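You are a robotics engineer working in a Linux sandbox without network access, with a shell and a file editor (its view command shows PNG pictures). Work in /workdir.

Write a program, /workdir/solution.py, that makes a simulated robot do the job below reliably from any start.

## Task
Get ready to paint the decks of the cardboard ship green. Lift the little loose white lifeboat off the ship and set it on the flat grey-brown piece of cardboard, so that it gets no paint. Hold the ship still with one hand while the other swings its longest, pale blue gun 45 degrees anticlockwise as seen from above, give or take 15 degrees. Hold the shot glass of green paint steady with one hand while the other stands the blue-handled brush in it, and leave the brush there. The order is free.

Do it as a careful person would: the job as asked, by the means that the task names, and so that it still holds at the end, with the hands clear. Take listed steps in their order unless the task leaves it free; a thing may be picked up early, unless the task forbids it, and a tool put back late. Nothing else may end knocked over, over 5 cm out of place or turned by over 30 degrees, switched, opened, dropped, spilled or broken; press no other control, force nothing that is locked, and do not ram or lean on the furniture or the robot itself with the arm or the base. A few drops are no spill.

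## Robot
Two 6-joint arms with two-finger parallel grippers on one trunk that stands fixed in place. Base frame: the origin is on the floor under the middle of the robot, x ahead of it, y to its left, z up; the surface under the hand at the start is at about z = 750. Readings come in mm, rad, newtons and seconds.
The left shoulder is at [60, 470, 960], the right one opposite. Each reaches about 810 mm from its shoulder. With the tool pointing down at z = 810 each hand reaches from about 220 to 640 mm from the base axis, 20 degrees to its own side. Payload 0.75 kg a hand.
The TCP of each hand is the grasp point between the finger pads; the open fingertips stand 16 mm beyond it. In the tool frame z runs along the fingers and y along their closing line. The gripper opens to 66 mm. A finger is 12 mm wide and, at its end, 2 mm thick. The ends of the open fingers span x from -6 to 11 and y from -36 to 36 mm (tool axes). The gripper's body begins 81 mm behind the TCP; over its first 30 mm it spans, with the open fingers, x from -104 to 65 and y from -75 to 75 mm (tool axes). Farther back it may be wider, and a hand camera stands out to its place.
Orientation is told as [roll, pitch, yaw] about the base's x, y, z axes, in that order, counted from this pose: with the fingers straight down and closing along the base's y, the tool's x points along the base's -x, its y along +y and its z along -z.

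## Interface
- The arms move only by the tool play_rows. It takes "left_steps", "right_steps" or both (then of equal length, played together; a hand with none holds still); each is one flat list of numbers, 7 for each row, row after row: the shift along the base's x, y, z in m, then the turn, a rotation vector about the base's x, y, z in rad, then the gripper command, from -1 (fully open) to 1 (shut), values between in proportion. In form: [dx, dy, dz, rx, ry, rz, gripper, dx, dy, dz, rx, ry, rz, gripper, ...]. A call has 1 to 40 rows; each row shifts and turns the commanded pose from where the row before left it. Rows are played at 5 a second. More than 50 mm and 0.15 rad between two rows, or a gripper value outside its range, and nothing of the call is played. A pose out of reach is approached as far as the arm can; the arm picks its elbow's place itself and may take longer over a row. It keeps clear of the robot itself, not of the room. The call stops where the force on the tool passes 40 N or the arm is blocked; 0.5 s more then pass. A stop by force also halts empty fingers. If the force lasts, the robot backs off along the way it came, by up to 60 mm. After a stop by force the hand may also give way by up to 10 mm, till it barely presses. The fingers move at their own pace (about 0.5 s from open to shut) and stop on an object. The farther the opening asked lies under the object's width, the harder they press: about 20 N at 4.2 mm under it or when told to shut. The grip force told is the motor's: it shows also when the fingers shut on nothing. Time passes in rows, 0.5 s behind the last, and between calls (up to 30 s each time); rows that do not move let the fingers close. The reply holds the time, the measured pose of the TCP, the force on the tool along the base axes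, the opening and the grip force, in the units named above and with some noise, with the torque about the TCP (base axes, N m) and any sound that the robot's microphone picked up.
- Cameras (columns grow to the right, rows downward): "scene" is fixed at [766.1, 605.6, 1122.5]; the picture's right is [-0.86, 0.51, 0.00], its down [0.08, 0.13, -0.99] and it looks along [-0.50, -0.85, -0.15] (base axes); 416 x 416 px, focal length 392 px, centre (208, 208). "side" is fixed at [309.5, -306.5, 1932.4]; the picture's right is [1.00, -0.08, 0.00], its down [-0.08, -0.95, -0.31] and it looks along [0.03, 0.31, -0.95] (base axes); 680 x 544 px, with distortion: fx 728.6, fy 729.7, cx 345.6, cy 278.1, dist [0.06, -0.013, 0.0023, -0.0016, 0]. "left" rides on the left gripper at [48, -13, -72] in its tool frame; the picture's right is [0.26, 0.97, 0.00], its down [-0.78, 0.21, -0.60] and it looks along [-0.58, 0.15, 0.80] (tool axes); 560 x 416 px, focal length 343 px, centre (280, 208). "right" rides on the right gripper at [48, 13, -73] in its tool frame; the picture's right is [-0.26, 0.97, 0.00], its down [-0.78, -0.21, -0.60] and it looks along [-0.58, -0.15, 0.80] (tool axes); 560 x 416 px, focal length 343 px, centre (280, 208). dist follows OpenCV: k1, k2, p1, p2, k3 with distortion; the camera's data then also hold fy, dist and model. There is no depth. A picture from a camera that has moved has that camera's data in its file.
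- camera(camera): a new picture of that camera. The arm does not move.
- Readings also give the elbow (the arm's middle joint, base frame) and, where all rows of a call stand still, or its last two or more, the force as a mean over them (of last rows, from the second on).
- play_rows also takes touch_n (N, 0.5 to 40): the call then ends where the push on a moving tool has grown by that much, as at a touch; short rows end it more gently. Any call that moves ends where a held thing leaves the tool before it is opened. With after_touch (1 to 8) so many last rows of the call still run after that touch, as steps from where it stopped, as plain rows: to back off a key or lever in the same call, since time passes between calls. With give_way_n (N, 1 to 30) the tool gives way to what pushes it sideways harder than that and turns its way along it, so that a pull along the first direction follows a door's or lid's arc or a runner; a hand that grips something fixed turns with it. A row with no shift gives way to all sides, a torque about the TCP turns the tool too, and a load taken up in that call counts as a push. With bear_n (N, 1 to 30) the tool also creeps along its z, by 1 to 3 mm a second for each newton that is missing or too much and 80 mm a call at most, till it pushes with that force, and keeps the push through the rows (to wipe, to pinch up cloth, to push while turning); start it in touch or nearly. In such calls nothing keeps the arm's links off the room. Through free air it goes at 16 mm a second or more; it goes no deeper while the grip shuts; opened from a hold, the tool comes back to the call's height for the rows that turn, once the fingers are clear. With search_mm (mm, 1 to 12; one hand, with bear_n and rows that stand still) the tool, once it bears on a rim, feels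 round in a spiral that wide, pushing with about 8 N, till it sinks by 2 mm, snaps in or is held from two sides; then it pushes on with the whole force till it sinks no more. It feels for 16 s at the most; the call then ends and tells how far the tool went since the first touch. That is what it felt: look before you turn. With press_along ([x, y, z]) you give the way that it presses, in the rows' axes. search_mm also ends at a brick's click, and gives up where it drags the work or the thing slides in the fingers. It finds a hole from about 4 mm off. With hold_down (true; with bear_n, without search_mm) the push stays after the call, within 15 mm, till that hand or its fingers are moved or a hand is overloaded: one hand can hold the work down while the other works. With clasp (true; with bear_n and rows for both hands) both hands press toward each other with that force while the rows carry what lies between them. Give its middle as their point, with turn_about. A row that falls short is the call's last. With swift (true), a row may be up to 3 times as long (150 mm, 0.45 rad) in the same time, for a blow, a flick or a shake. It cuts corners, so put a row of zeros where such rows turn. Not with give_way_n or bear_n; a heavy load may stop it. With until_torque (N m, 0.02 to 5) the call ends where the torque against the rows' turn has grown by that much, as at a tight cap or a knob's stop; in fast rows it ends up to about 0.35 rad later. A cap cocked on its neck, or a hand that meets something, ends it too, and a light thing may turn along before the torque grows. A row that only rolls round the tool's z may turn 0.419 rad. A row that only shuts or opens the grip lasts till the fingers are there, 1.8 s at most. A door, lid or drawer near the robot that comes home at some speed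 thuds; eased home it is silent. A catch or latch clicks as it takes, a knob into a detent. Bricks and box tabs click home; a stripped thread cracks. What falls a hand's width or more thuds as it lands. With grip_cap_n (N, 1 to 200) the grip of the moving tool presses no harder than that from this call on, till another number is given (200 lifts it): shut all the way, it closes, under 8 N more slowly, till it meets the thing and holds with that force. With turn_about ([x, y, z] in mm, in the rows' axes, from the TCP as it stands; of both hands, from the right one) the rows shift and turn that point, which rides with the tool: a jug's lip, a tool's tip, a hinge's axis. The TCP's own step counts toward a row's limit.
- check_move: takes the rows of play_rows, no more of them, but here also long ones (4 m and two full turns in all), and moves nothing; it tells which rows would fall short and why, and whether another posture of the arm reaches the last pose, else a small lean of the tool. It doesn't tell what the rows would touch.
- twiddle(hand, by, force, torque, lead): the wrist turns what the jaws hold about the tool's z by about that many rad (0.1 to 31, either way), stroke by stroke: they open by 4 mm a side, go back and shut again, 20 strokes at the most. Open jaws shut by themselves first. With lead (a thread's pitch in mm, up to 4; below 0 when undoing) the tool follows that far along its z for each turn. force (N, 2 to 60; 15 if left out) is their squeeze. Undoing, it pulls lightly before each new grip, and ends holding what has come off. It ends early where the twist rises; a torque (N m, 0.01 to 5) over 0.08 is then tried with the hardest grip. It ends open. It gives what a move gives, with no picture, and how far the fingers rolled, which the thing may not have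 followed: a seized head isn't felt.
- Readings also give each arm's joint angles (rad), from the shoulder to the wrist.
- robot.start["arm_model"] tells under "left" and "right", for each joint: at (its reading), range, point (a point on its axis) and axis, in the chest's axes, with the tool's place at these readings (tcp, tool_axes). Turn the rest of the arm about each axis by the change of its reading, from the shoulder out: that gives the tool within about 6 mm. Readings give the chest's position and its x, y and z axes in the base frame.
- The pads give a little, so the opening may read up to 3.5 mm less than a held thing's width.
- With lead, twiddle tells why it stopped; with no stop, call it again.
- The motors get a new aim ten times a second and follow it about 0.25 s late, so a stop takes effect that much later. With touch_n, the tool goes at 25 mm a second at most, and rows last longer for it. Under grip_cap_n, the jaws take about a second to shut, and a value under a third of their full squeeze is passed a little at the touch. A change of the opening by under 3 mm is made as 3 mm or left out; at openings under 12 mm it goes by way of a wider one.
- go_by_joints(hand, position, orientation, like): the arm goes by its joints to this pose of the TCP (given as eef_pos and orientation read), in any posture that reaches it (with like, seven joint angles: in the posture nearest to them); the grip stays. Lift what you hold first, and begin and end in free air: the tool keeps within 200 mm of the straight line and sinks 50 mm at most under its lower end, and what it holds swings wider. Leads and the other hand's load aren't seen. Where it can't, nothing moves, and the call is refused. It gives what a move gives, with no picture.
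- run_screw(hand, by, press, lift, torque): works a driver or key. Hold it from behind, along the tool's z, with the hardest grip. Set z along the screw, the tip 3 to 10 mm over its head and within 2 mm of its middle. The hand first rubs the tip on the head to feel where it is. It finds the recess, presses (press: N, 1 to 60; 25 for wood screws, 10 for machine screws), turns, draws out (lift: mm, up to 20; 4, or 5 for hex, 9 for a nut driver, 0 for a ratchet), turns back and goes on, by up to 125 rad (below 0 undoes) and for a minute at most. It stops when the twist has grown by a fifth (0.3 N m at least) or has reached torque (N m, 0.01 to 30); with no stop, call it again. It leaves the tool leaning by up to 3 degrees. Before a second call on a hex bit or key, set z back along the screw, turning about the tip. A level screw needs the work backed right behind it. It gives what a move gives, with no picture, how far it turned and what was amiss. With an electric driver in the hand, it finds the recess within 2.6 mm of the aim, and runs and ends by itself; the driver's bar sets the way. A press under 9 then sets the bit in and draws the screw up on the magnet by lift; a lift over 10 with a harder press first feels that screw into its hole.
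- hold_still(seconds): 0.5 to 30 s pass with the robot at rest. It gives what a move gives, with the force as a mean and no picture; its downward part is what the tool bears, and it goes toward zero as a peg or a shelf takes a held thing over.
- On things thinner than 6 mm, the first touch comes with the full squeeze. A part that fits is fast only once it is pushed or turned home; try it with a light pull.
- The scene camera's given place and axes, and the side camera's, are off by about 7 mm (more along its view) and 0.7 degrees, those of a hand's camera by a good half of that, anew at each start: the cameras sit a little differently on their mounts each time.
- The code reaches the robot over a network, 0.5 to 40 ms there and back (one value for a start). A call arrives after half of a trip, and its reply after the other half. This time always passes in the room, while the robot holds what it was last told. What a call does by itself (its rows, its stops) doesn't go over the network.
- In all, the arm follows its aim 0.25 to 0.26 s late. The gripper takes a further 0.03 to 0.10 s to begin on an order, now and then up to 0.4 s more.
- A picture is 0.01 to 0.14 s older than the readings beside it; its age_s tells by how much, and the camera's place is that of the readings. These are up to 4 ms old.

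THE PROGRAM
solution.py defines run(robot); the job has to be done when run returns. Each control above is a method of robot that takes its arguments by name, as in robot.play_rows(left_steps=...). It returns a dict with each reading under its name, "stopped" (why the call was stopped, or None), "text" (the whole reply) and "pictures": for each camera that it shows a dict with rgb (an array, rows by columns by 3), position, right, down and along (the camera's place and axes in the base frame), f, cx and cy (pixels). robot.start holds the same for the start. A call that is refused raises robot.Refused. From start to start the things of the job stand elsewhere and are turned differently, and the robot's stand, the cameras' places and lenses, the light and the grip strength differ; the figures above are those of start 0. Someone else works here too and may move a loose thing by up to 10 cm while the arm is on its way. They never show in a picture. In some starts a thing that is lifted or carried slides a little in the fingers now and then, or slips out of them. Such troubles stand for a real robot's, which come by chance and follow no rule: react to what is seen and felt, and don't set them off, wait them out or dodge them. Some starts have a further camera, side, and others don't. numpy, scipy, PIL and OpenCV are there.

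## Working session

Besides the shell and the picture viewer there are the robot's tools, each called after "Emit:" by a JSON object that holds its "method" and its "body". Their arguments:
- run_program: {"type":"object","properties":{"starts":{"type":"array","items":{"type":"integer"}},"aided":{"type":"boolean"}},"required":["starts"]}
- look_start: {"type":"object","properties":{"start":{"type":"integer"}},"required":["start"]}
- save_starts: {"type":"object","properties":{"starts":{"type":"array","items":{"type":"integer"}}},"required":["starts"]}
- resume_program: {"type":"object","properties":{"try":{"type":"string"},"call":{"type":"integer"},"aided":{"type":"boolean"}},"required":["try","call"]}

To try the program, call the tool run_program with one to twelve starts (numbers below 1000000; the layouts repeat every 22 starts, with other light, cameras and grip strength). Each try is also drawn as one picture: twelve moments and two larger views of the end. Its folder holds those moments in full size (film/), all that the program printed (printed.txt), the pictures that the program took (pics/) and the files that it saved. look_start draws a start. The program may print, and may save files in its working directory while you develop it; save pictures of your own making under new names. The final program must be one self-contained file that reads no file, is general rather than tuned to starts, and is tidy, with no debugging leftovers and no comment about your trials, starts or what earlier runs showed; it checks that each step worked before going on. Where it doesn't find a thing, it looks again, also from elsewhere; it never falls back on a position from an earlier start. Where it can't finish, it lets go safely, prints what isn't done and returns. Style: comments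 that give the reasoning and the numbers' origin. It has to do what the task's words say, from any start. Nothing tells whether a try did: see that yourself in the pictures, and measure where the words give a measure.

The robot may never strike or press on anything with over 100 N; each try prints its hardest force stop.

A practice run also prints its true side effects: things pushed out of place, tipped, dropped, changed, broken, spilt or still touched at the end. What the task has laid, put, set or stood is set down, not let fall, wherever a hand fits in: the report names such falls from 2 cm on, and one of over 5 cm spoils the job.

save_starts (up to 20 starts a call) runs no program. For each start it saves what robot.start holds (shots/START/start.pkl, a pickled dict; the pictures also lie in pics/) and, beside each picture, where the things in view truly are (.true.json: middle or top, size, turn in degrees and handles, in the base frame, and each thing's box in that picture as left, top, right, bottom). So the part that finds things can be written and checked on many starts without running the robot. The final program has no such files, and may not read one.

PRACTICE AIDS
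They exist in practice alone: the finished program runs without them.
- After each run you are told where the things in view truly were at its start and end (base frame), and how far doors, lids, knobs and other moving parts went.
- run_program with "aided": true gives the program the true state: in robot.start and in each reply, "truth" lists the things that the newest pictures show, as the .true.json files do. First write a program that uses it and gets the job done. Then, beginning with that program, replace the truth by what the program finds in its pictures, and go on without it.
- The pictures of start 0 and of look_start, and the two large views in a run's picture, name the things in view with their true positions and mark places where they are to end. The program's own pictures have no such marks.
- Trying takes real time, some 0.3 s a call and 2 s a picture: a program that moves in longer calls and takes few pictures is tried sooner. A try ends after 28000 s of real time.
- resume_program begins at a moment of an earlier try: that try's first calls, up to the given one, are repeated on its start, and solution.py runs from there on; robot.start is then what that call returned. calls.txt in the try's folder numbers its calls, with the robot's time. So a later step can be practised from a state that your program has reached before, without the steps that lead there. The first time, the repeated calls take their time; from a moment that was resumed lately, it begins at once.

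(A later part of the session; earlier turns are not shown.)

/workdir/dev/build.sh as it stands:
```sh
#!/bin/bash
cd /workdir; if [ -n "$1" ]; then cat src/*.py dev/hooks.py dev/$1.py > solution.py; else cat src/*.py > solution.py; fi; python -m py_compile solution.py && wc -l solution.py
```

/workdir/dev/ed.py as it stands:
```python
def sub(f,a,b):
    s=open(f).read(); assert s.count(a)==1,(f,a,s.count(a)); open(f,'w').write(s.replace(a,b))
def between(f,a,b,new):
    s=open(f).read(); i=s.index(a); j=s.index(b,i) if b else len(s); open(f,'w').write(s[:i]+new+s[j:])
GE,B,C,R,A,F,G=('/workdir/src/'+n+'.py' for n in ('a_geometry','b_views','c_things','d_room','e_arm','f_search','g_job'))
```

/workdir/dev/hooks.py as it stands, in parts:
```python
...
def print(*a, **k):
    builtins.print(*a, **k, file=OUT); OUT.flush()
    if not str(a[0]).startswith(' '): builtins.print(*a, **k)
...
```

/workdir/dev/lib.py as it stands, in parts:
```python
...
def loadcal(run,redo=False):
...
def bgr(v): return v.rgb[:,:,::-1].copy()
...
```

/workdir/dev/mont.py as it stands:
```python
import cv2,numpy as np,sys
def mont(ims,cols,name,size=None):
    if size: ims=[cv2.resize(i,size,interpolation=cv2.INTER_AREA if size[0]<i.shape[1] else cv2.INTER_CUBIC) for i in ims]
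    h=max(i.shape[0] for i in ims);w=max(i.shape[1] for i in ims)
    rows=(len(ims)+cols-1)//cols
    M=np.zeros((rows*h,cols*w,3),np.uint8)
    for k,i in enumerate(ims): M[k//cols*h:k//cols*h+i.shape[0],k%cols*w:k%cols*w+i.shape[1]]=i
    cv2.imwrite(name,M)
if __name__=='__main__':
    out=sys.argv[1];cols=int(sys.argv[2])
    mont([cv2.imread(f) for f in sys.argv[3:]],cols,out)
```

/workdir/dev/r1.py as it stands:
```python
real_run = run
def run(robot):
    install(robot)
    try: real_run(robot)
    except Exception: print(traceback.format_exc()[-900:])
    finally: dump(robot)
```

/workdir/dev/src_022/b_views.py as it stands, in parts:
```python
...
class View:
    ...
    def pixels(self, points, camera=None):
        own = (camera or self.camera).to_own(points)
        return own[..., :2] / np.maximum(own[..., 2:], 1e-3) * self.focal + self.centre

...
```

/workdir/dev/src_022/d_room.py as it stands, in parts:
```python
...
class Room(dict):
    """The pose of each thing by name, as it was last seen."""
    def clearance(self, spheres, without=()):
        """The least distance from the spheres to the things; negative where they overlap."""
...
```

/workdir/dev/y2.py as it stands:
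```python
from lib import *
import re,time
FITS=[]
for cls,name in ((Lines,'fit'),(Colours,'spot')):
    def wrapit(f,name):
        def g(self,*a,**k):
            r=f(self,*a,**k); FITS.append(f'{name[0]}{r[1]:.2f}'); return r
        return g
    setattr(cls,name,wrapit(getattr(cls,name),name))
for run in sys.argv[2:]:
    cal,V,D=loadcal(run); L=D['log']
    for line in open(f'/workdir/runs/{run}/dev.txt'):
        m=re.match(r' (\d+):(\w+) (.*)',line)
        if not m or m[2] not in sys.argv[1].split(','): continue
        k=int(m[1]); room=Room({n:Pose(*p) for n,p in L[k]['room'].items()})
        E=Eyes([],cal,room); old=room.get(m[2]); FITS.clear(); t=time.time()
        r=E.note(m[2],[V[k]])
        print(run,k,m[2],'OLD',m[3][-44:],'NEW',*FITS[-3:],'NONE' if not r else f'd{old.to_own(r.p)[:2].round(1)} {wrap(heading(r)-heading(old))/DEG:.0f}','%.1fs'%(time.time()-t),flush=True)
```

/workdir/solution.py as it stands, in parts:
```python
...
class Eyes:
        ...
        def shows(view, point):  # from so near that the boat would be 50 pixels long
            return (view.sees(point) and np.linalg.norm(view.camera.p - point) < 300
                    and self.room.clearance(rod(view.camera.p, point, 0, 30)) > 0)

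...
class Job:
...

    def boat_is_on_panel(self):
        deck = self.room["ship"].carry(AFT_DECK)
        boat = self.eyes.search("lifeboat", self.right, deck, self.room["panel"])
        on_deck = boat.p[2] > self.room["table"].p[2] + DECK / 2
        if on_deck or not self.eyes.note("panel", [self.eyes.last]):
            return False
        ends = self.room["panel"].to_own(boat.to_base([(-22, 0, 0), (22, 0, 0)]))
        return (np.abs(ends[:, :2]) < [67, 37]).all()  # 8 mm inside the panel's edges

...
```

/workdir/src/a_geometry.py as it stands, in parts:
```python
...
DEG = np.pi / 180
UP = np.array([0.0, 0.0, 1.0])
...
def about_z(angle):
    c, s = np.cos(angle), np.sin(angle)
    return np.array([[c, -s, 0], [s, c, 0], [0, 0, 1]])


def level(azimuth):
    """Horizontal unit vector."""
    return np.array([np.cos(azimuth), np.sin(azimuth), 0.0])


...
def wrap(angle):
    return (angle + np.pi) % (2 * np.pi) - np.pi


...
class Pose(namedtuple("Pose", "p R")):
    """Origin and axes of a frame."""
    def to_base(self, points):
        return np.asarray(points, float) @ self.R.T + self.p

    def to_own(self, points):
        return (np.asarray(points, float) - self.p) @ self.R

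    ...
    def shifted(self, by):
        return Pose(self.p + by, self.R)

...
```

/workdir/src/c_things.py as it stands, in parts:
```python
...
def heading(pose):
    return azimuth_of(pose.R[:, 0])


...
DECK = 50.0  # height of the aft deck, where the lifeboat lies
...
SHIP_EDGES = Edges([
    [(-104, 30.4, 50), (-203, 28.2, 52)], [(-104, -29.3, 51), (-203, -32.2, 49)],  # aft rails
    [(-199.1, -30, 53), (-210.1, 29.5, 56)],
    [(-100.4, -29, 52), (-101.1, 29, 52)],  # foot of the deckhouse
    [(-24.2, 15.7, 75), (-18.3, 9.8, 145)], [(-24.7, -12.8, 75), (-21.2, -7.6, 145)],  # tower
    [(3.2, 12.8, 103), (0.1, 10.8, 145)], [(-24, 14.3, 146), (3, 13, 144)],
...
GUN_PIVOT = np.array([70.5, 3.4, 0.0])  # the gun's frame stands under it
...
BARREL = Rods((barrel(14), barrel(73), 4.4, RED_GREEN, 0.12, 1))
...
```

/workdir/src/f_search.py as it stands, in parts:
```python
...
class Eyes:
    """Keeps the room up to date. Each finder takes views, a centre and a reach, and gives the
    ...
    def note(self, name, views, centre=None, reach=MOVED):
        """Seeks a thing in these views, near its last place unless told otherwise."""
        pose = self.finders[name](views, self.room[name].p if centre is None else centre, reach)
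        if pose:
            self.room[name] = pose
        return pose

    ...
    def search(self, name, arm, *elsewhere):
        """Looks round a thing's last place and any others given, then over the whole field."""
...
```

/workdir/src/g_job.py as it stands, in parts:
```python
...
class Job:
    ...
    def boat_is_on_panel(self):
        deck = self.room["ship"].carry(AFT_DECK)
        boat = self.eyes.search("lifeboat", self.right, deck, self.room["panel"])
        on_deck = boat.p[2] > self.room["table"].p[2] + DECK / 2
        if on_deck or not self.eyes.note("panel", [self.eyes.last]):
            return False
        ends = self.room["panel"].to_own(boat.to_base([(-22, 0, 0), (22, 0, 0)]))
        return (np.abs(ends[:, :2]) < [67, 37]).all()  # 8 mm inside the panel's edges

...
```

```bash
cd /workdir/dev; (python -W ignore y2.py brush 016_start26 018_start48 022_start70 023_start90 > o0.txt 2>&1 & python -W ignore y2.py gun,brush 016_start13 023_start83 > o1.txt 2>&1; wait); cut -c1-150 o0.txt o1.txt; grep -h ":gun" ../runs/02[123]_*/dev.txt | awk '{for(i=NF;i>0;i--) if($i ~ /^f0/){print $i; break}}' | sort | uniq -c | head -8
```

```text
016_start26 19 brush OLD s0.52 f0.17 NONE NEW f0.16 f0.64 f0.76 d[-0.3  0.7] 0 1.2s
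016_start26 20 brush OLD s0.66 f0.71 f0.63 d[-1.2  0.6] 1 NEW f0.71 f0.71 f0.64 d[-1.5  0.8] 0 1.2s
016_start26 21 brush OLD s0.53 f0.69 f0.59 d[4.  0.1] -1 NEW f0.69 f0.68 f0.59 d[ 3.8 -0.1] -0 1.1s
018_start48 19 brush OLD s0.50 f0.16 NONE NEW f0.17 f0.63 f0.76 d[1. 0.] 0 0.9s
018_start48 20 brush OLD s0.58 f0.69 f0.63 d[-1.   0.2] 0 NEW f0.69 f0.69 f0.63 d[-1.3  0.2] 0 0.9s
018_start48 21 brush OLD s0.53 f0.70 f0.62 d[ 3.3 -0.1] -0 NEW f0.69 f0.69 f0.62 d[ 3.2 -0.3] -0 0.9s
022_start70 19 brush OLD s0.52 f0.18 NONE NEW f0.18 f0.64 f0.77 d[1.3 0.5] 0 0.9s
022_start70 20 brush OLD s0.70 f0.65 f0.65 d[-0.5  0.6] 0 NEW f0.65 f0.65 f0.64 d[-0.3  0.5] 0 0.9s
022_start70 21 brush OLD s0.53 f0.70 f0.63 d[ 1.5 -0.1] -0 NEW f0.70 f0.70 f0.63 d[1.8 0. ] -0 0.9s
022_start70 26 brush OLD f0.72 d[6.4 0.2] -5 NEW f0.66 d[6.4 6.4] -6 0.1s
023_start90 19 brush OLD s0.63 f0.67 f0.81 d[0.7 0.9] -0 NEW f0.67 f0.67 f0.81 d[0.8 1. ] -0 0.9s
023_start90 20 brush OLD s0.35 f0.64 f0.00 NONE NEW f0.64 f0.00 f0.00 NONE 0.9s
023_start90 21 brush OLD s0.39 f0.63 f0.93 d[-16.9 -71.2] -40 NEW f0.65 f0.00 f0.92 d[-16.7 -71.4] -40 0.9s
023_start90 22 brush OLD s0.55 f0.71 f0.66 d[ 1.7 -4.5] 3 NEW f0.71 f0.71 f0.66 d[ 1.4 -4.3] 3 0.8s
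023_start90 27 brush OLD f0.72 d[7.6 1.1] -1 NEW f0.68 d[11.  31.1] -33 0.1s
016_start13 17 gun OLD f0.29 s0.36 f0.23 f0.22 f0.25 NONE NEW f0.22 f0.23 f0.29 NONE 0.7s
016_start13 18 gun OLD 0.29 s0.43 f0.23 f0.40 f0.40 d[-0.8  7.4] -8 NEW f0.23 f0.41 f0.41 d[-0.8  7.4] -8 0.6s
016_start13 19 gun OLD f0.20 s0.38 f0.16 f0.21 f0.23 NONE NEW f0.15 f0.22 f0.24 NONE 0.6s
016_start13 20 gun OLD f0.27 s0.40 f0.23 f0.42 f0.42 d[0. 0.] 0 NEW f0.23 f0.43 f0.43 d[ 0.  -0.2] 1 0.6s
016_start13 21 gun OLD f0.20 s0.39 f0.16 f0.23 f0.24 NONE NEW f0.16 f0.24 f0.24 NONE 0.6s
016_start13 22 gun OLD f0.33 s0.42 f0.24 f0.89 f0.89 d[ 1.3 -6.6] 7 NEW f0.24 f0.43 f0.44 d[ 0.  -0.2] 1 0.6s
016_start13 23 gun OLD f0.33 s0.36 f0.15 f0.83 f0.83 d[-0.4 -0.3] 1 NEW f0.15 f0.68 f0.72 d[0.2 0.7] -1 0.6s
016_start13 24 gun OLD f0.51 s0.56 f0.25 f0.70 f0.70 d[0.6 0. ] -1 NEW f0.21 f0.70 f0.70 d[-0.   0.1] -1 0.6s
016_start13 25 brush OLD s0.74 f0.69 f0.79 d[0.2 1. ] 0 NEW f0.69 f0.69 f0.79 d[-0.2  0.7] 0 0.9s
016_start13 26 brush OLD s0.56 f0.68 f0.73 d[5.1 0.5] -1 NEW f0.68 f0.69 f0.77 d[3.  0.5] -1 0.9s
023_start83 20 gun OLD 0.36 s0.35 f0.25 f0.80 f0.80 d[ 2.1 -1.1] -0 NEW f0.26 f0.80 f0.80 d[ 2.1 -0.8] -0 0.4s
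023_start83 21 gun OLD f0.65 f0.68 f0.68 d[0.2 0.9] -2 NEW f0.64 f0.67 f0.68 d[0.3 1.3] -2 0.1s
023_start83 22 brush OLD s0.54 f0.63 f0.67 d[ 0.6 -0.5] 0 NEW f0.63 f0.63 f0.67 d[ 0.8 -0.3] 0 0.9s
023_start83 23 brush OLD s0.53 f0.61 f0.73 d[ 0.6 -0. ] 0 NEW f0.61 f0.61 f0.73 d[0.5 0.2] 0 0.9s
023_start83 28 brush OLD f0.69 d[8.5 1.4] -2 NEW f0.60 d[11.1 29.7] -26 0.1s
      1 f0.44
      1 f0.58
      1 f0.61
      1 f0.63
      1 f0.64
      2 f0.66
      1 f0.67
      6 f0.68
```

```bash
cd /workdir/dev; sed -n 1,30p ../runs/016_start13/dev.txt | cut -c1-120; cat > z2.py <<'EOF'
from lib import *
cal,V,D=loadcal('016_start13'); L=D['log']
ims=[]
for k in (15,16,17,18,22,23):
    v=V[k]; im=bgr(v); room=Room({n:Pose(*p) for n,p in L[k]['room'].items()}); sh=room['ship']
    print(k,sh.p,heading(sh)/DEG,sh.to_own(room['gun'].p),wrap(heading(room['gun'])-heading(sh))/DEG)
    for u in v.pixels(sh.to_base(SHIP_EDGES.points)): cv2.circle(im,tuple(int(x) for x in u.round().clip(-999,999)),1,(0,255,255),-1)
    for u in v.pixels(Pose(sh.to_base(GUN_PIVOT),sh.R).to_base(BARREL.points)): cv2.circle(im,tuple(int(x) for x in u.round().clip(-999,999)),1,(0,0,255),-1)
    ims.append(im)
mont(ims,3,'../view/a.png')
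EOF
python -W ignore z2.py
```

```text
 12:ship f0.64 d[ 0.  -0.2] 0
 12:lifeboat f0.78 f0.66 f0.52 d[-1.2 -1.1] 7
 13:ship f0.61 d[0.5 0.7] -0
 13:lifeboat f0.73 f0.59 f0.39 d[0.9 0.6] -1
 approach right [-1.2 -0.3  0.4] bias [0.8 0.4 0.1]
 hold lifeboat 15.1
 hold lifeboat 15.1
 approach right [ 0.1  0.1 -0.4] bias [0.8 0.4 0.1]
 14:lifeboat f0.70 f0.85 f0.58 d[-0.5  2.6] 127
 14:panel s0.80 s0.80 d[ 0.6 -1.3] 0
 15:ship f0.64 d[-0.3 -0.2] -1
 16:ship f0.35 s0.32 f0.07 d[-0.5  2.2] 5
 approach right [ 0.4  0.3 -0.4] bias [0. 0. 0.]
 hold ship 23.1
 17:gun f0.29 s0.36 f0.23 f0.22 f0.25 NONE
 18:gun f0.29 s0.43 f0.23 f0.40 f0.40 d[-0.8  7.4] -8
 19:gun f0.20 s0.38 f0.16 f0.21 f0.23 NONE
 20:gun f0.27 s0.40 f0.23 f0.42 f0.42 d[0. 0.] 0
 21:gun f0.20 s0.39 f0.16 f0.23 f0.24 NONE
 22:gun f0.33 s0.42 f0.24 f0.89 f0.89 d[ 1.3 -6.6] 7
 23:gun f0.33 s0.36 f0.15 f0.83 f0.83 d[-0.4 -0.3] 1
 approach left [0.8 0.4 0.2] bias [ 0.5 -0.2  0.3]
 24:gun f0.51 s0.56 f0.25 f0.70 f0.70 d[0.6 0. ] -1
 25:brush s0.74 f0.69 f0.79 d[0.2 1. ] 0
 26:brush s0.56 f0.68 f0.73 d[5.1 0.5] -1
 approach right [-0.5  0.4  0. ] bias [ 0.1  0.2 -0.2]
 hold brush 6.5
 hold brush 6.5
 27:glass s0.92 f0.76 d[-1.   1.8] 0
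 approach left [-0.3 -0.1 -0.5] bias [ 0.9  0.2 -0.2]
15 [540.17 -17.7  747.1 ] 83.61305073842843 [69.98  2.9   0.  ] -0.9199313645538552
16 [540.39 -17.97 747.1 ] 82.96813530247582 [70.19  3.93  0.  ] -0.2750159286012499
17 [538.13 -18.22 747.1 ] 87.61152644133469 [70.62 -4.01  0.  ] -4.91840706746011
18 [538.13 -18.22 747.1 ] 87.61152644133469 [70.62 -4.01  0.  ] -4.91840706746011
22 [538.13 -18.22 747.1 ] 87.61152644133469 [70.5  3.4  0. ] -12.572395315569354
23 [540.1  -18.55 747.1 ] 83.74203382561895 [70.5  3.4  0. ] -2.1465065172923286
```

View /workdir/view/a.png

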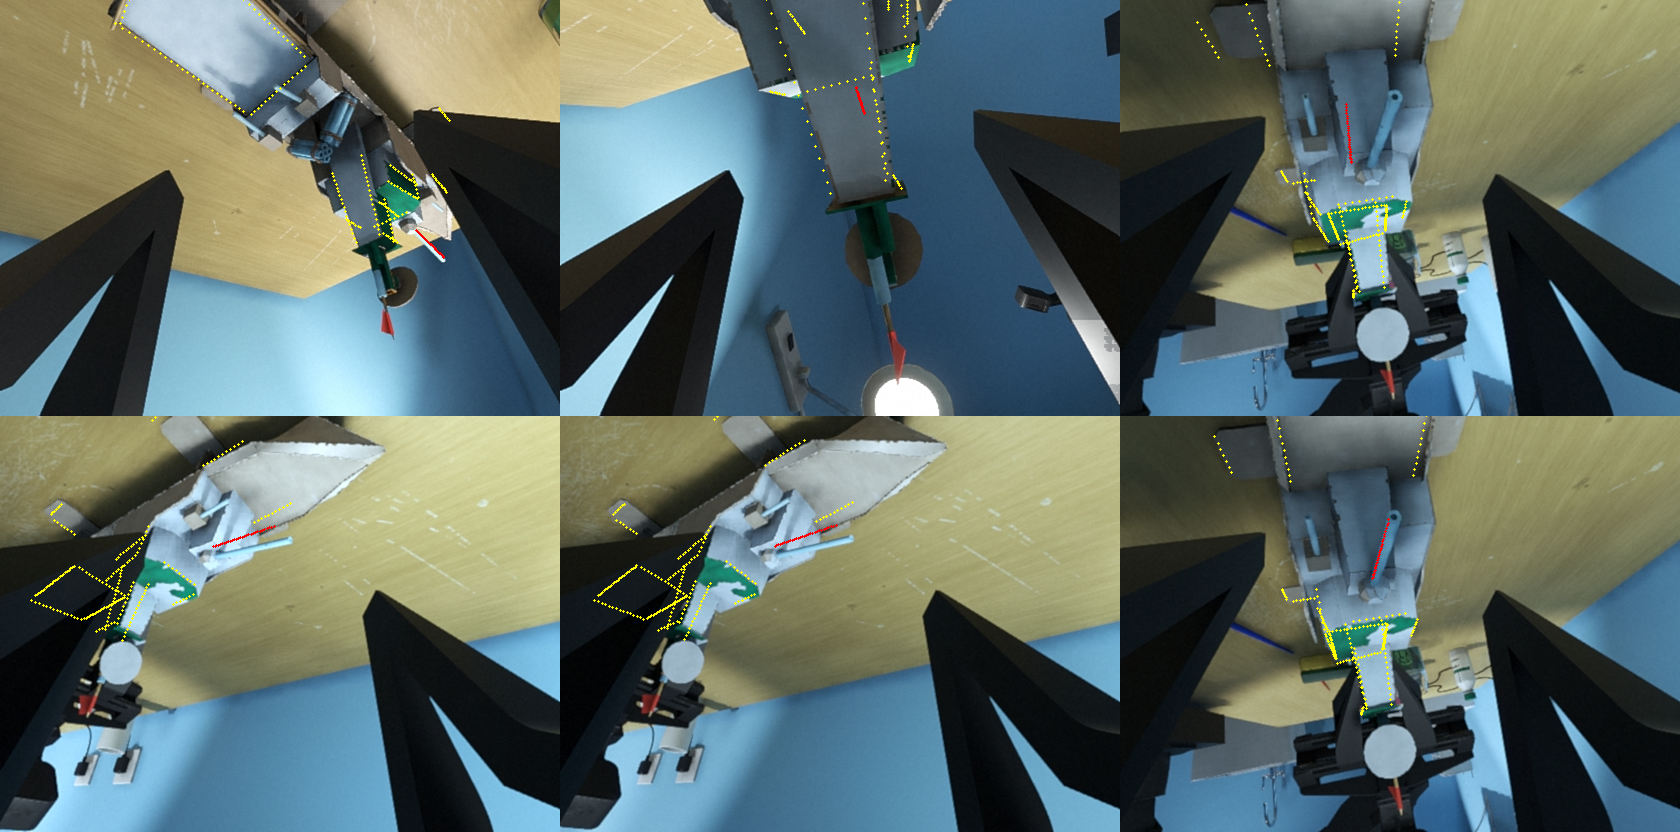

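```bash
cd /workdir/dev; python - <<'EOF'
from ed import *
sub(G,'''        on_deck = boat.p[2] > self.room["table"].p[2] + DECK / 2
        if on_deck or not self.eyes.note("panel", [self.eyes.last]):
            return False
        ends = self.room["panel"].to_own(boat.to_base([(-22, 0, 0), (22, 0, 0)]))
''','''        if boat.p[2] > self.room["table"].p[2] + DECK / 2:
            return False
        panel = self.eyes.note("panel", [self.eyes.last]) or self.eyes.search("panel", self.right)
        ends = panel.to_own(boat.to_base([(-22, 0, 0), (22, 0, 0)]))
''')
EOF
cat r2.py; cat > r4b.py <<'EOF'

_survey = Eyes.survey
def _survey2(self):
    _survey(self)
    rng = np.random.default_rng(int(abs(self.room['glass'].p[0]) * 10))
    for name in ('panel', 'glass'):
        true = self.room[name]
        for _ in range(200):
            pose = true.shifted(rng.uniform(70, 100) * level(rng.uniform(0, 2 * np.pi)))
            if name == 'panel':
                pose = Pose(pose.p, pose.R @ about_z(rng.uniform(-.5, .5)))
                if pose.p[0] > 215 and self.room.clearance(np.array([[*pose.p + 20 * UP, 60]]), ['table', 'stand']) > 0: break
            elif pose.p[0] > 320 and self.room.clearance(np.array([[*pose.p + 20 * UP, 70]]), ['table', 'glass', 'brush']) > 0: break
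        self.room[name] = pose
        print('faked', name, (pose.p - true.p)[:2].round())
Eyes.survey = _survey2
EOF
cat r1.py r4b.py > r4.py; ./build.sh r4
```

```text
# ---- simulated slips and stops ----
import random
_play = Arm.play
SLIP = {'lifeboat': random.choice([0, 1, 1, 2, 2, 3, 4, 5, 6]), 'brush': random.choice([1, 2, 3, 4, 5, 6, 7, 9, 11, 14])}
STOP = 1.0
def play(self, commands, **o):
    if self.cargo and SLIP[self.cargo] is not None and len(commands) > 1:
        SLIP[self.cargo] -= 1
        if SLIP[self.cargo] < 0:
            SLIP[self.cargo] = None
            k = max(1, len(commands) // 2)
            if random.random() < STOP:
                print('Stop', self.cargo, self.pose.p)
                _play(self, commands[:k] + commands[k - 1:k])
                raise Trouble('simulated stop')
            print('Slip', self.cargo, self.pose.p)
            self.grip = 1 - 2 * (self.gap + 8) / FULL_GAP
            _play(self, commands[:k] + commands[k - 1:k] * 2)
            self.grip = 1.0
            _play(self, [self.command] * 5)
            raise Trouble('simulated slip')
    _play(self, commands, **o)
Arm.play = play
1841 solution.py
```

Emit:
{"method": "run_program", "body": {"starts": [82,91,92,93,94,95,96,97], "aided": true}}

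```text
start 82: the program ran to its end; ended at 408 s after 262 calls; force stops 0; side effects: none; picture: runs/024_start82/film.png
truly, at the start (base frame, mm): lifeboat middle [520.0, -118.0, 806.0], turned -90.0 degrees; cardboard test panel middle [255.0, -182.0, 751.0], turned -40.0 degrees; cardboard ship middle [535.0, 34.0, 843.0], turned -96.0 degrees; gun turret middle [543.0, 121.0, 849.0], turned to 0.0 degrees (shut 0.0, open 70.0); shot glass of paint middle [402.0, 130.0, 775.0], turned -58.0 degrees; flat paint brush middle [383.0, -61.0, 754.0], turned 89.0 degrees; red flag middle [534.0, 12.0, 938.0], turned -96.0 degrees; sponge middle [455.0, -325.0, 766.0]
truly, at the end (base frame, mm): lifeboat middle [256.0, -184.0, 757.0], turned -69.0 degrees; cardboard test panel middle [255.0, -182.0, 751.0], turned -40.0 degrees; cardboard ship middle [535.0, 35.0, 843.0], turned -96.0 degrees; gun turret middle [533.0, 118.0, 849.0], turned to 45.1 degrees (shut 0.0, open 70.0); shot glass of paint middle [405.0, 129.0, 775.0], turned -58.0 degrees; flat paint brush middle [351.0, 120.0, 868.0], turned 11.0 degrees; round paint brush middle [415.0, -496.0, 753.0], turned 88.0 degrees; red paint pot cap middle [510.0, -515.0, 798.0], turned -90.0 degrees; empty shot glass middle [490.0, -425.0, 775.0], turned -90.0 degrees; red paint pot middle [510.0, -515.0, 775.0], turned -90.0 degrees; sponge middle [455.0, -325.0, 766.0]; dryer switch middle [515.0, -716.0, 800.0], slid to -0.0 (shut 0.0, open 22.0); grey paint pot cap middle [620.0, -500.0, 798.0], turned -90.0 degrees; rinse jar middle [590.0, -360.0, 792.0], turned -90.0 degrees
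truly, parts that move: gun turret turns from 0 (shut) to 70 (open) degrees: 0 at the start, 0 to 45.1 on the way, 45.1 at the end; dryer switch slides from 0 (shut) to 22 (open) mm: -0 at the start, -0 to -0 on the way, -0 at the end; lamp arm turns from 0 (shut) to 35 (open) degrees: 0 at the start, 0 to 0 on the way, 0 at the end
faked panel [42. 70.]
faked glass [-55. -72.]
Trouble: the lifeboat is not seen to lie within the cardboard's edges
All steps are done and checked.

start 91: the program ran to its end; ended at 406 s after 261 calls; force stops 0; side effects: none; picture: runs/024_start91/film.png
truly, at the start (base frame, mm): lifeboat middle [570.0, -218.0, 806.0], turned -90.0 degrees; cardboard test panel middle [239.0, -58.0, 751.0], turned -139.0 degrees; cardboard ship middle [585.0, -66.0, 843.0], turned -96.0 degrees; gun turret middle [593.0, 21.0, 849.0], turned to 0.0 degrees (shut 0.0, open 70.0); shot glass of paint middle [425.0, 103.0, 775.0], turned 3.0 degrees; flat paint brush middle [408.0, -245.0, 754.0], turned 73.0 degrees; red flag middle [584.0, -88.0, 938.0], turned -96.0 degrees
truly, at the end (base frame, mm): lifeboat middle [237.0, -56.0, 757.0], turned -49.0 degrees; cardboard test panel middle [239.0, -58.0, 751.0], turned -139.0 degrees; cardboard ship middle [585.0, -65.0, 843.0], turned -96.0 degrees; gun turret middle [584.0, 19.0, 849.0], turned to 41.1 degrees (shut 0.0, open 70.0); shot glass of paint middle [429.0, 103.0, 775.0], turned 3.0 degrees; flat paint brush middle [374.0, 114.0, 863.0], turned -12.0 degrees; sponge middle [505.0, -425.0, 766.0]; round paint brush middle [465.0, -596.0, 753.0], turned 88.0 degrees; empty shot glass middle [540.0, -525.0, 775.0], turned -90.0 degrees; red paint pot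 cap middle [560.0, -615.0, 798.0], turned -90.0 degrees; red paint pot middle [560.0, -615.0, 775.0], turned -90.0 degrees
truly, parts that move: gun turret turns from 0 (shut) to 70 (open) degrees: 0 at the start, -0.1 to 41.1 on the way, 41.1 at the end; lamp arm turns from 0 (shut) to 35 (open) degrees: 0 at the start, 0 to 0 on the way, 0 at the end
faked panel [ 77. -21.]
faked glass [-72.  32.]
Trouble: the lifeboat is not seen to lie within the cardboard's edges
All steps are done and checked.

start 92: the program ran to its end; ended at 397 s after 250 calls; force stops 0; side effects: none; picture: runs/024_start92/film.png
truly, at the start (base frame, mm): lifeboat middle [520.0, -118.0, 806.0], turned -90.0 degrees; cardboard test panel middle [243.0, 2.0, 751.0], turned -168.0 degrees; cardboard ship middle [535.0, 34.0, 843.0], turned -96.0 degrees; gun turret middle [543.0, 121.0, 849.0], turned to 0.0 degrees (shut 0.0, open 70.0); shot glass of paint middle [383.0, 68.0, 775.0], turned -61.0 degrees; flat paint brush middle [387.0, -131.0, 754.0], turned -81.0 degrees; red flag middle [534.0, 12.0, 938.0], turned -96.0 degrees
truly, at the end (base frame, mm): lifeboat middle [244.0, 6.0, 757.0], turned -41.0 degrees; cardboard test panel middle [243.0, 2.0, 751.0], turned -168.0 degrees; cardboard ship middle [534.0, 35.0, 843.0], turned -96.0 degrees; gun turret middle [532.0, 118.0, 849.0], turned to 44.6 degrees (shut 0.0, open 70.0); shot glass of paint middle [384.0, 68.0, 775.0], turned -61.0 degrees; flat paint brush middle [332.0, 58.0, 868.0], turned 10.0 degrees; red paint pot cap middle [510.0, -515.0, 798.0], turned -90.0 degrees; round paint brush middle [415.0, -496.0, 753.0], turned 88.0 degrees; empty shot glass middle [490.0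, -425.0, 775.0], turned -90.0 degrees; red paint pot middle [510.0, -515.0, 775.0], turned -90.0 degrees; sponge middle [455.0, -325.0, 766.0]; lamp arm middle [634.0, 419.0, 1353.0], turned to 0.0 degrees (shut 0.0, open 35.0); grey paint pot cap middle [620.0, -500.0, 798.0], turned -90.0 degrees; rinse jar middle [590.0, -360.0, 792.0], turned -90.0 degrees
truly, parts that move: gun turret turns from 0 (shut) to 70 (open) degrees: 0 at the start, -0.1 to 44.9 on the way, 44.6 at the end; lamp arm turns from 0 (shut) to 35 (open) degrees: 0 at the start, 0 to 0 on the way, 0 at the end
faked panel [-20.  90.]
faked glass [10. 97.]
Trouble: the lifeboat is not seen to lie within the cardboard's edges
All steps are done and checked.

start 93: the program ran to its end; ended at 393 s after 253 calls; force stops 0; side effects: none; picture: runs/024_start93/film.png
truly, at the start (base frame, mm): lifeboat middle [520.0, -118.0, 806.0], turned -90.0 degrees; cardboard test panel middle [270.0, -147.0, 751.0], turned -169.0 degrees; cardboard ship middle [535.0, 34.0, 843.0], turned -96.0 degrees; gun turret middle [543.0, 121.0, 849.0], turned to 0.0 degrees (shut 0.0, open 70.0); shot glass of paint middle [336.0, 113.0, 775.0], turned -11.0 degrees; flat paint brush middle [409.0, -113.0, 754.0], turned 83.0 degrees; dryer switch middle [515.0, -716.0, 800.0], slid to -0.0 (shut 0.0, open 22.0); red flag middle [534.0, 12.0, 938.0], turned -96.0 degrees; red paint pot cap middle [510.0, -515.0, 798.0], turned -90.0 degrees; hair dryer middle [536.0, -673.0, 778.0], turned -90.0 degrees; round paint brush middle [415.0, -496.0, 753.0], turned 88.0 degrees; red paint pot middle [510.0, -515.0, 775.0], turned -90.0 degrees; glue gun trigger middle [521.0, -940.0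, 764.0], slid to -0.0 (shut 0.0, open 11.0); empty shot glass middle [490.0, -425.0, 775.0], turned -90.0 degrees; hot glue gun middle [517.0, -920.0, 764.0], turned -90.0 degrees; grey paint pot cap middle [620.0, -500.0, 798.0], turned -90.0 degrees
truly, at the end (base frame, mm): lifeboat middle [272.0, -143.0, 757.0], turned -69.0 degrees; cardboard test panel middle [271.0, -146.0, 751.0], turned -169.0 degrees; cardboard ship middle [535.0, 35.0, 843.0], turned -95.0 degrees; gun turret middle [533.0, 119.0, 849.0], turned to 43.8 degrees (shut 0.0, open 70.0); shot glass of paint middle [337.0, 112.0, 775.0], turned -11.0 degrees; flat paint brush middle [285.0, 104.0, 867.0], turned 10.0 degrees; round paint brush middle [415.0, -496.0, 753.0], turned 88.0 degrees; red paint pot cap middle [510.0, -515.0, 798.0], turned -90.0 degrees; empty shot glass middle [490.0, -425.0, 775.0], turned -90.0 degrees; red paint pot middle [510.0, -515.0, 775.0], turned -90.0 degrees; sponge middle [455.0, -325.0, 766.0]; grey paint pot cap middle [620.0, -500.0, 798.0], turned -90.0 degrees; rinse jar middle [590.0, -360.0, 792.0], turned -90.0 degrees
truly, parts that move: gun turret turns from 0 (shut) to 70 (open) degrees: 0 at the start, 0 to 43.8 on the way, 43.8 at the end; dryer switch slides from 0 (shut) to 22 (open) mm: -0 at the start, -0 to -0 on the way, -0 at the end; glue gun trigger slides from 0 (shut) to 11 (open) mm: -0 at the start, -0 to -0 on the way, -0 at the end; lamp arm turns from 0 (shut) to 35 (open) degrees: 0 at the start, 0 to 0 on the way, 0 at the end
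faked panel [ 48. -54.]
faked glass [50. 68.]
Trouble: the lifeboat is not seen to lie within the cardboard's edges
All steps are done and checked.

start 94: the program ran to its end; ended at 398 s after 253 calls; force stops 0; side effects: none; picture: runs/024_start94/film.png
truly, at the start (base frame, mm): lifeboat middle [520.0, -168.0, 806.0], turned -90.0 degrees; cardboard test panel middle [233.0, -1.0, 751.0], turned -168.0 degrees; cardboard ship middle [535.0, -16.0, 843.0], turned -96.0 degrees; gun turret middle [543.0, 71.0, 849.0], turned to 0.0 degrees (shut 0.0, open 70.0); shot glass of paint middle [357.0, 138.0, 775.0], turned -162.0 degrees; flat paint brush middle [409.0, -163.0, 754.0], turned 83.0 degrees; red flag middle [534.0, -38.0, 938.0], turned -96.0 degrees
truly, at the end (base frame, mm): lifeboat middle [232.0, 2.0, 757.0], turned -50.0 degrees; cardboard test panel middle [233.0, -1.0, 751.0], turned -168.0 degrees; cardboard ship middle [536.0, -16.0, 843.0], turned -96.0 degrees; gun turret middle [534.0, 68.0, 849.0], turned to 43.4 degrees (shut 0.0, open 70.0); shot glass of paint middle [360.0, 138.0, 775.0], turned -162.0 degrees; flat paint brush middle [308.0, 139.0, 867.0], turned -2.0 degrees; round paint brush middle [415.0, -546.0, 753.0], turned 88.0 degrees; red paint pot cap middle [510.0, -565.0, 798.0], turned -90.0 degrees; empty shot glass middle [490.0, -475.0, 775.0], turned -90.0 degrees; sponge middle [455.0, -375.0, 766.0]; red paint pot middle [510.0, -565.0, 775.0], turned -90.0 degrees; rinse jar middle [590.0, -410.0, 792.0], turned -90.0 degrees; lamp arm middle [634.0, 368.0, 1353.0], turned to 0.0 degrees (shut 0.0, open 35.0); grey paint pot cap middle [620.0, -550.0, 798.0], turned -90.0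 degrees
truly, parts that move: gun turret turns from 0 (shut) to 70 (open) degrees: 0 at the start, 0 to 43.4 on the way, 43.4 at the end; lamp arm turns from 0 (shut) to 35 (open) degrees: 0 at the start, 0 to 0 on the way, 0 at the end
faked panel [-10.  77.]
faked glass [ 33. -77.]
Trouble: the lifeboat is not seen to lie within the cardboard's edges
All steps are done and checked.

start 95: the program ran to its end; ended at 402 s after 252 calls; force stops 0; side effects: none; picture: runs/024_start95/film.png
truly, at the start (base frame, mm): lifeboat middle [520.0, -168.0, 806.0], turned -90.0 degrees; cardboard test panel middle [229.0, -161.0, 751.0], turned 0.0 degrees; cardboard ship middle [535.0, -16.0, 843.0], turned -96.0 degrees; gun turret middle [543.0, 71.0, 849.0], turned to 0.0 degrees (shut 0.0, open 70.0); shot glass of paint middle [330.0, -27.0, 775.0], turned 86.0 degrees; flat paint brush middle [342.0, -274.0, 754.0], turned -3.0 degrees; red flag middle [534.0, -38.0, 938.0], turned -96.0 degrees; sponge middle [455.0, -375.0, 766.0]
truly, at the end (base frame, mm): lifeboat middle [232.0, -157.0, 757.0], turned -60.0 degrees; cardboard test panel middle [229.0, -161.0, 751.0], turned 0.0 degrees; cardboard ship middle [535.0, -15.0, 843.0], turned -95.0 degrees; gun turret middle [533.0, 69.0, 849.0], turned to 44.3 degrees (shut 0.0, open 70.0); shot glass of paint middle [332.0, -28.0, 775.0], turned 86.0 degrees; flat paint brush middle [278.0, -36.0, 867.0], turned 9.0 degrees; round paint brush middle [415.0, -546.0, 753.0], turned 88.0 degrees; red paint pot cap middle [510.0, -565.0, 798.0], turned -90.0 degrees; empty shot glass middle [490.0, -475.0, 775.0], turned -90.0 degrees; sponge middle [455.0, -375.0, 766.0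]; red paint pot middle [510.0, -565.0, 775.0], turned -90.0 degrees; rinse jar middle [590.0, -410.0, 792.0], turned -90.0 degrees; grey paint pot cap middle [620.0, -550.0, 798.0], turned -90.0 degrees; lamp arm middle [634.0, 369.0, 1353.0], turned to 0.0 degrees (shut 0.0, open 35.0)
truly, parts that move: gun turret turns from 0 (shut) to 70 (open) degrees: 0 at the start, 0 to 44.4 on the way, 44.3 at the end; lamp arm turns from 0 (shut) to 35 (open) degrees: 0 at the start, 0 to 0 on the way, 0 at the end
faked panel [14. 74.]
faked glass [65. 35.]
Trouble: the lifeboat is not seen to lie within the cardboard's edges
All steps are done and checked.

start 96: the program ran to its end; ended at 394 s after 249 calls; force stops 0; side effects: none; picture: runs/024_start96/film.png
truly, at the start (base frame, mm): lifeboat middle [570.0, -168.0, 806.0], turned -90.0 degrees; cardboard test panel middle [280.0, -97.0, 751.0], turned -38.0 degrees; cardboard ship middle [585.0, -16.0, 843.0], turned -96.0 degrees; gun turret middle [593.0, 71.0, 849.0], turned to 0.0 degrees (shut 0.0, open 70.0); shot glass of paint middle [402.0, 108.0, 775.0], turned 14.0 degrees; flat paint brush middle [425.0, -130.0, 754.0], turned -95.0 degrees; red flag middle [584.0, -38.0, 938.0], turned -96.0 degrees; sponge middle [505.0, -375.0, 766.0]
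truly, at the end (base frame, mm): lifeboat middle [282.0, -98.0, 757.0], turned -60.0 degrees; cardboard test panel middle [280.0, -97.0, 751.0], turned -38.0 degrees; cardboard ship middle [586.0, -16.0, 843.0], turned -96.0 degrees; gun turret middle [584.0, 68.0, 849.0], turned to 43.0 degrees (shut 0.0, open 70.0); shot glass of paint middle [406.0, 107.0, 775.0], turned 13.0 degrees; flat paint brush middle [353.0, 109.0, 868.0], turned -1.0 degrees; round paint brush middle [465.0, -546.0, 753.0], turned 88.0 degrees; sponge middle [505.0, -375.0, 766.0]; red paint pot cap middle [560.0, -565.0, 798.0], turned -90.0 degrees; empty shot glass middle [540.0, -475.0, 775.0], turned -90.0 degrees; red paint pot middle [560.0, -565.0, 775.0], turned -90.0 degrees
truly, parts that move: gun turret turns from 0 (shut) to 70 (open) degrees: 0 at the start, -0.1 to 43.1 on the way, 43 at the end; lamp arm turns from 0 (shut) to 35 (open) degrees: 0 at the start, 0 to 0 on the way, 0 at the end
faked panel [-19. -81.]
faked glass [-69.  28.]
Trouble: the lifeboat is not seen to lie within the cardboard's edges
All steps are done and checked.

start 97: the program ran to its end; ended at 401 s after 254 calls; force stops 0; side effects: none; picture: runs/024_start97/film.png
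truly, at the start (base frame, mm): lifeboat middle [570.0, -118.0, 806.0], turned -90.0 degrees; cardboard test panel middle [228.0, 25.0, 751.0], turned 53.0 degrees; cardboard ship middle [585.0, 34.0, 843.0], turned -96.0 degrees; gun turret middle [593.0, 121.0, 849.0], turned to 0.0 degrees (shut 0.0, open 70.0); shot glass of paint middle [369.0, 161.0, 775.0], turned 179.0 degrees; flat paint brush middle [408.0, -10.0, 754.0], turned 80.0 degrees; red flag middle [584.0, 12.0, 938.0], turned -96.0 degrees
truly, at the end (base frame, mm): lifeboat middle [227.0, 27.0, 757.0], turned -51.0 degrees; cardboard test panel middle [227.0, 24.0, 751.0], turned 54.0 degrees; cardboard ship middle [585.0, 34.0, 843.0], turned -96.0 degrees; gun turret middle [584.0, 118.0, 849.0], turned to 43.5 degrees (shut 0.0, open 70.0); shot glass of paint middle [370.0, 161.0, 775.0], turned 178.0 degrees; flat paint brush middle [316.0, 152.0, 868.0], turned 9.0 degrees; round paint brush middle [465.0, -496.0, 753.0], turned 88.0 degrees; red paint pot cap middle [560.0, -515.0, 798.0], turned -90.0 degrees; empty shot glass middle [540.0, -425.0, 775.0], turned -90.0 degrees; sponge middle [505.0, -325.0, 766.0]; red paint pot middle [560.0, -515.0, 775.0], turned -90.0 degrees
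truly, parts that move: gun turret turns from 0 (shut) to 70 (open) degrees: 0 at the start, 0 to 43.5 on the way, 43.5 at the end; lamp arm turns from 0 (shut) to 35 (open) degrees: 0 at the start, 0 to 0 on the way, 0 at the end
faked panel [ 56. -67.]
faked glass [-33. -85.]
Trouble: the lifeboat is not seen to lie within the cardboard's edges
All steps are done and checked.
```

```bash
cd /workdir/dev; python - <<'EOF'
from ed import *
sub(G,'''    def boat_is_on_panel(self):
''','''    def boat_is_on_panel(self):
        """The boat is too small for the survey, so it is sought from close by where it may be."""
''')
EOF
./build.sh; cd ..; cp -r src dev/src_025; awk 'length>100{print FILENAME": "FNR}' solution.py; grep -n -i -E "truth|aided|pickle|open\(|debug|trial|\brun [0-9]|start [0-9]|starts|earlier|TODO" solution.py; python -m pyflakes solution.py 2>&1 | head; sed -n '/def boat_places/,/def glass/p;/def viewpoints/,/^# ----/p' solution.py
```

```text
1762 solution.py
python3.13: No module named pyflakes
    def boat_places(self, views, centre, reach):
        """Where the lifeboat may lie: on the aft deck, on the panel, or fallen on the table. Each
        place is given by the views that show some of it, its middle and half its size."""
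        def shows(view, point):  # from so near that the boat would be 50 pixels long
            return (view.sees(point) and np.linalg.norm(view.camera.p - point) < 300
                    and self.room.clearance(rod(view.camera.p, point, 0, 30)) > 0)

        def place(middle, half_x, half_y):
            points = middle.to_base([(x, 0, 10) for x in (-half_x, 0, half_x)])
            near = [view for view in views if any(shows(view, point) for point in points)]
            return near, middle, (half_x, half_y, 0)

        near, *_ = place(self.room["ship"].carry(AFT_DECK), 36, 20)
        if near and self.note("ship", views):
            yield place(self.room["ship"].carry(AFT_DECK), 36, 20)
        if "panel" in self.room:
            yield place(self.room["panel"].shifted(PANEL * UP), 66, 40)
        spot, _ = BOAT_COLOURS.spot(views, self.on_table(centre), reach, every(10, 180), 2)
        yield place(spot, 6, 6)

    def lifeboat(self, views, centre, reach):
        for near, middle, extent in self.boat_places(views, centre, reach):
            pose, rough = BOAT_HULL.fit(near, middle, extent, np.pi, 2)
            ways = (pose.carry(standing(0, 0, 0, yaw)) for yaw in (0, np.pi))  # its ends are alike
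            pose, fit = BOAT_EDGES.best_fit(near, ways, (5, 4, 0), 12 * DEG, 1)
            # Only its top is white, so this also tells that it lies upright.
            top = pose.to_base(BOAT_WHITE)
            white = [sample(view.shade("white"), view.pixels(top)) > 0.5 for view in near]
            if (rough + fit) / 2 > 0.53 and np.mean(white) > 0.5:
                return pose

    def panel(self, views, centre, reach):
        pose, fit = PANEL_COLOURS.spot(views, self.on_table(centre), reach, every(5, 180), 3)
        if "panel" in self.room:
            # A view of only a part fits many places; the last one stands unless it fits worse.
            last = self.room["panel"]
            near, near_fit = PANEL_COLOURS.spot(views, last.p, (5, 5), [heading(last)], 3)
            if near_fit > fit - 0.05:
                pose, fit = near, near_fit
        return pose if fit > 0.22 else None

    def brush(self, views, centre, reach):
        last = self.room.get("brush")
        if last and last.p[2] > self.calibration.table + 20:  # once lifted, it may be in the glass
            glass = standing(*self.room["glass"].p, heading(last) + np.pi)
            pose, fit = LEANING_HANDLE.fit(views, glass, (6, 6, 0), np.pi, 2, toll=0.001)
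            if fit > 0.5:
                return pose.carry(LEANING)
        spot, _ = BRUSH_COLOURS.spot(views, self.on_table(centre), reach, every(2), 2)
        # By its colour, the paint in the glass may pass for the bristles: try the last place too.
        guesses = (standing(*self.on_table(guess.p) + BRUSH_AXIS * UP, heading(guess))
                   for guess in filter(None, (spot, last)))
        pose, fit = BRUSH_RODS.best_fit(views, guesses, (6, 4, 0), 2 * DEG, 1)
        # Unless the bristles are seen, the handle alone may be taken the wrong way round.
        if fit > 0.35 and BRISTLES.fit(views, pose)[1] > 0.3:
            return pose

    def glass(self, views, centre, reach):
    def viewpoints(self, arm, point, distance):
        """Poses that have a point about this far ahead of the fingers, in the free part of the
        picture: one from each of three sides, as far as there is room."""
        for farther, aside in ((1, 15), (1.4, -15), (1.2, 50)):
            ahead = np.array([-0.35, 0, 1]) * farther * distance
            azimuths = arm.bearing(point) + arm.side * (aside + np.array([0, 20, -20, 40])) * DEG
            poses = (pose_with(ahead, point, aim(azimuth, tilt * DEG))
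                     for azimuth in azimuths for tilt in (20, 35, 5, 45))
            with contextlib.suppress(Trouble):
                yield best_of(poses, lambda pose: arm.leeway([pose], margin=TRANSIT), "to look")

    def search(self, name, arm, *elsewhere):
        """Looks round a thing's last place and any others given, then over the whole field."""
        views, (point, distance) = [], SIGHTS[name]
        for place in filter(None, [self.room.get(name), *elsewhere]):
            for pose in self.viewpoints(arm, place.to_base(point), distance):
                arm.travel(pose)
                views.append(self.look(arm))
                if self.note(name, views[-1:], place.p):
                    return self.room[name]
                if len(views) > 1 and self.note(name, views, place.p, (250, 250)):
                    return self.room[name]
        views += [self.look(arm) for _ in self.tour(arm, 0)]
        if not self.note(name, views, FIELD, FIELD_REACH):
            raise Trouble(f"the {name} is not to be seen")
        return self.room[name]


# --------------------------------------------------------------------------------------
```

```bash
cd /workdir/dev; python - <<'EOF'
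from ed import *
sub(F,'''        def shows(view, point):  # from so near that the boat would be 50 pixels long
''','''        def shows(view, point):  # unhidden, and from so near that the boat would be 50 pixels long
''')
sub(F,'''        if near and self.note("ship", views):
''','''        if near and self.note("ship", views):  # the deck is where these views show it
''')
EOF
./build.sh; cd ..; rm -rf dev/src_025; cp -r src dev/src_025; awk 'length>100{print FILENAME": "FNR}' solution.py; tail -5 solution.py
```

```text
1762 solution.py


def run(robot):
    undone = Job(robot).work()
    print("Not done: " + "; ".join(undone) + "." if undone else "All steps are done and checked.")
```

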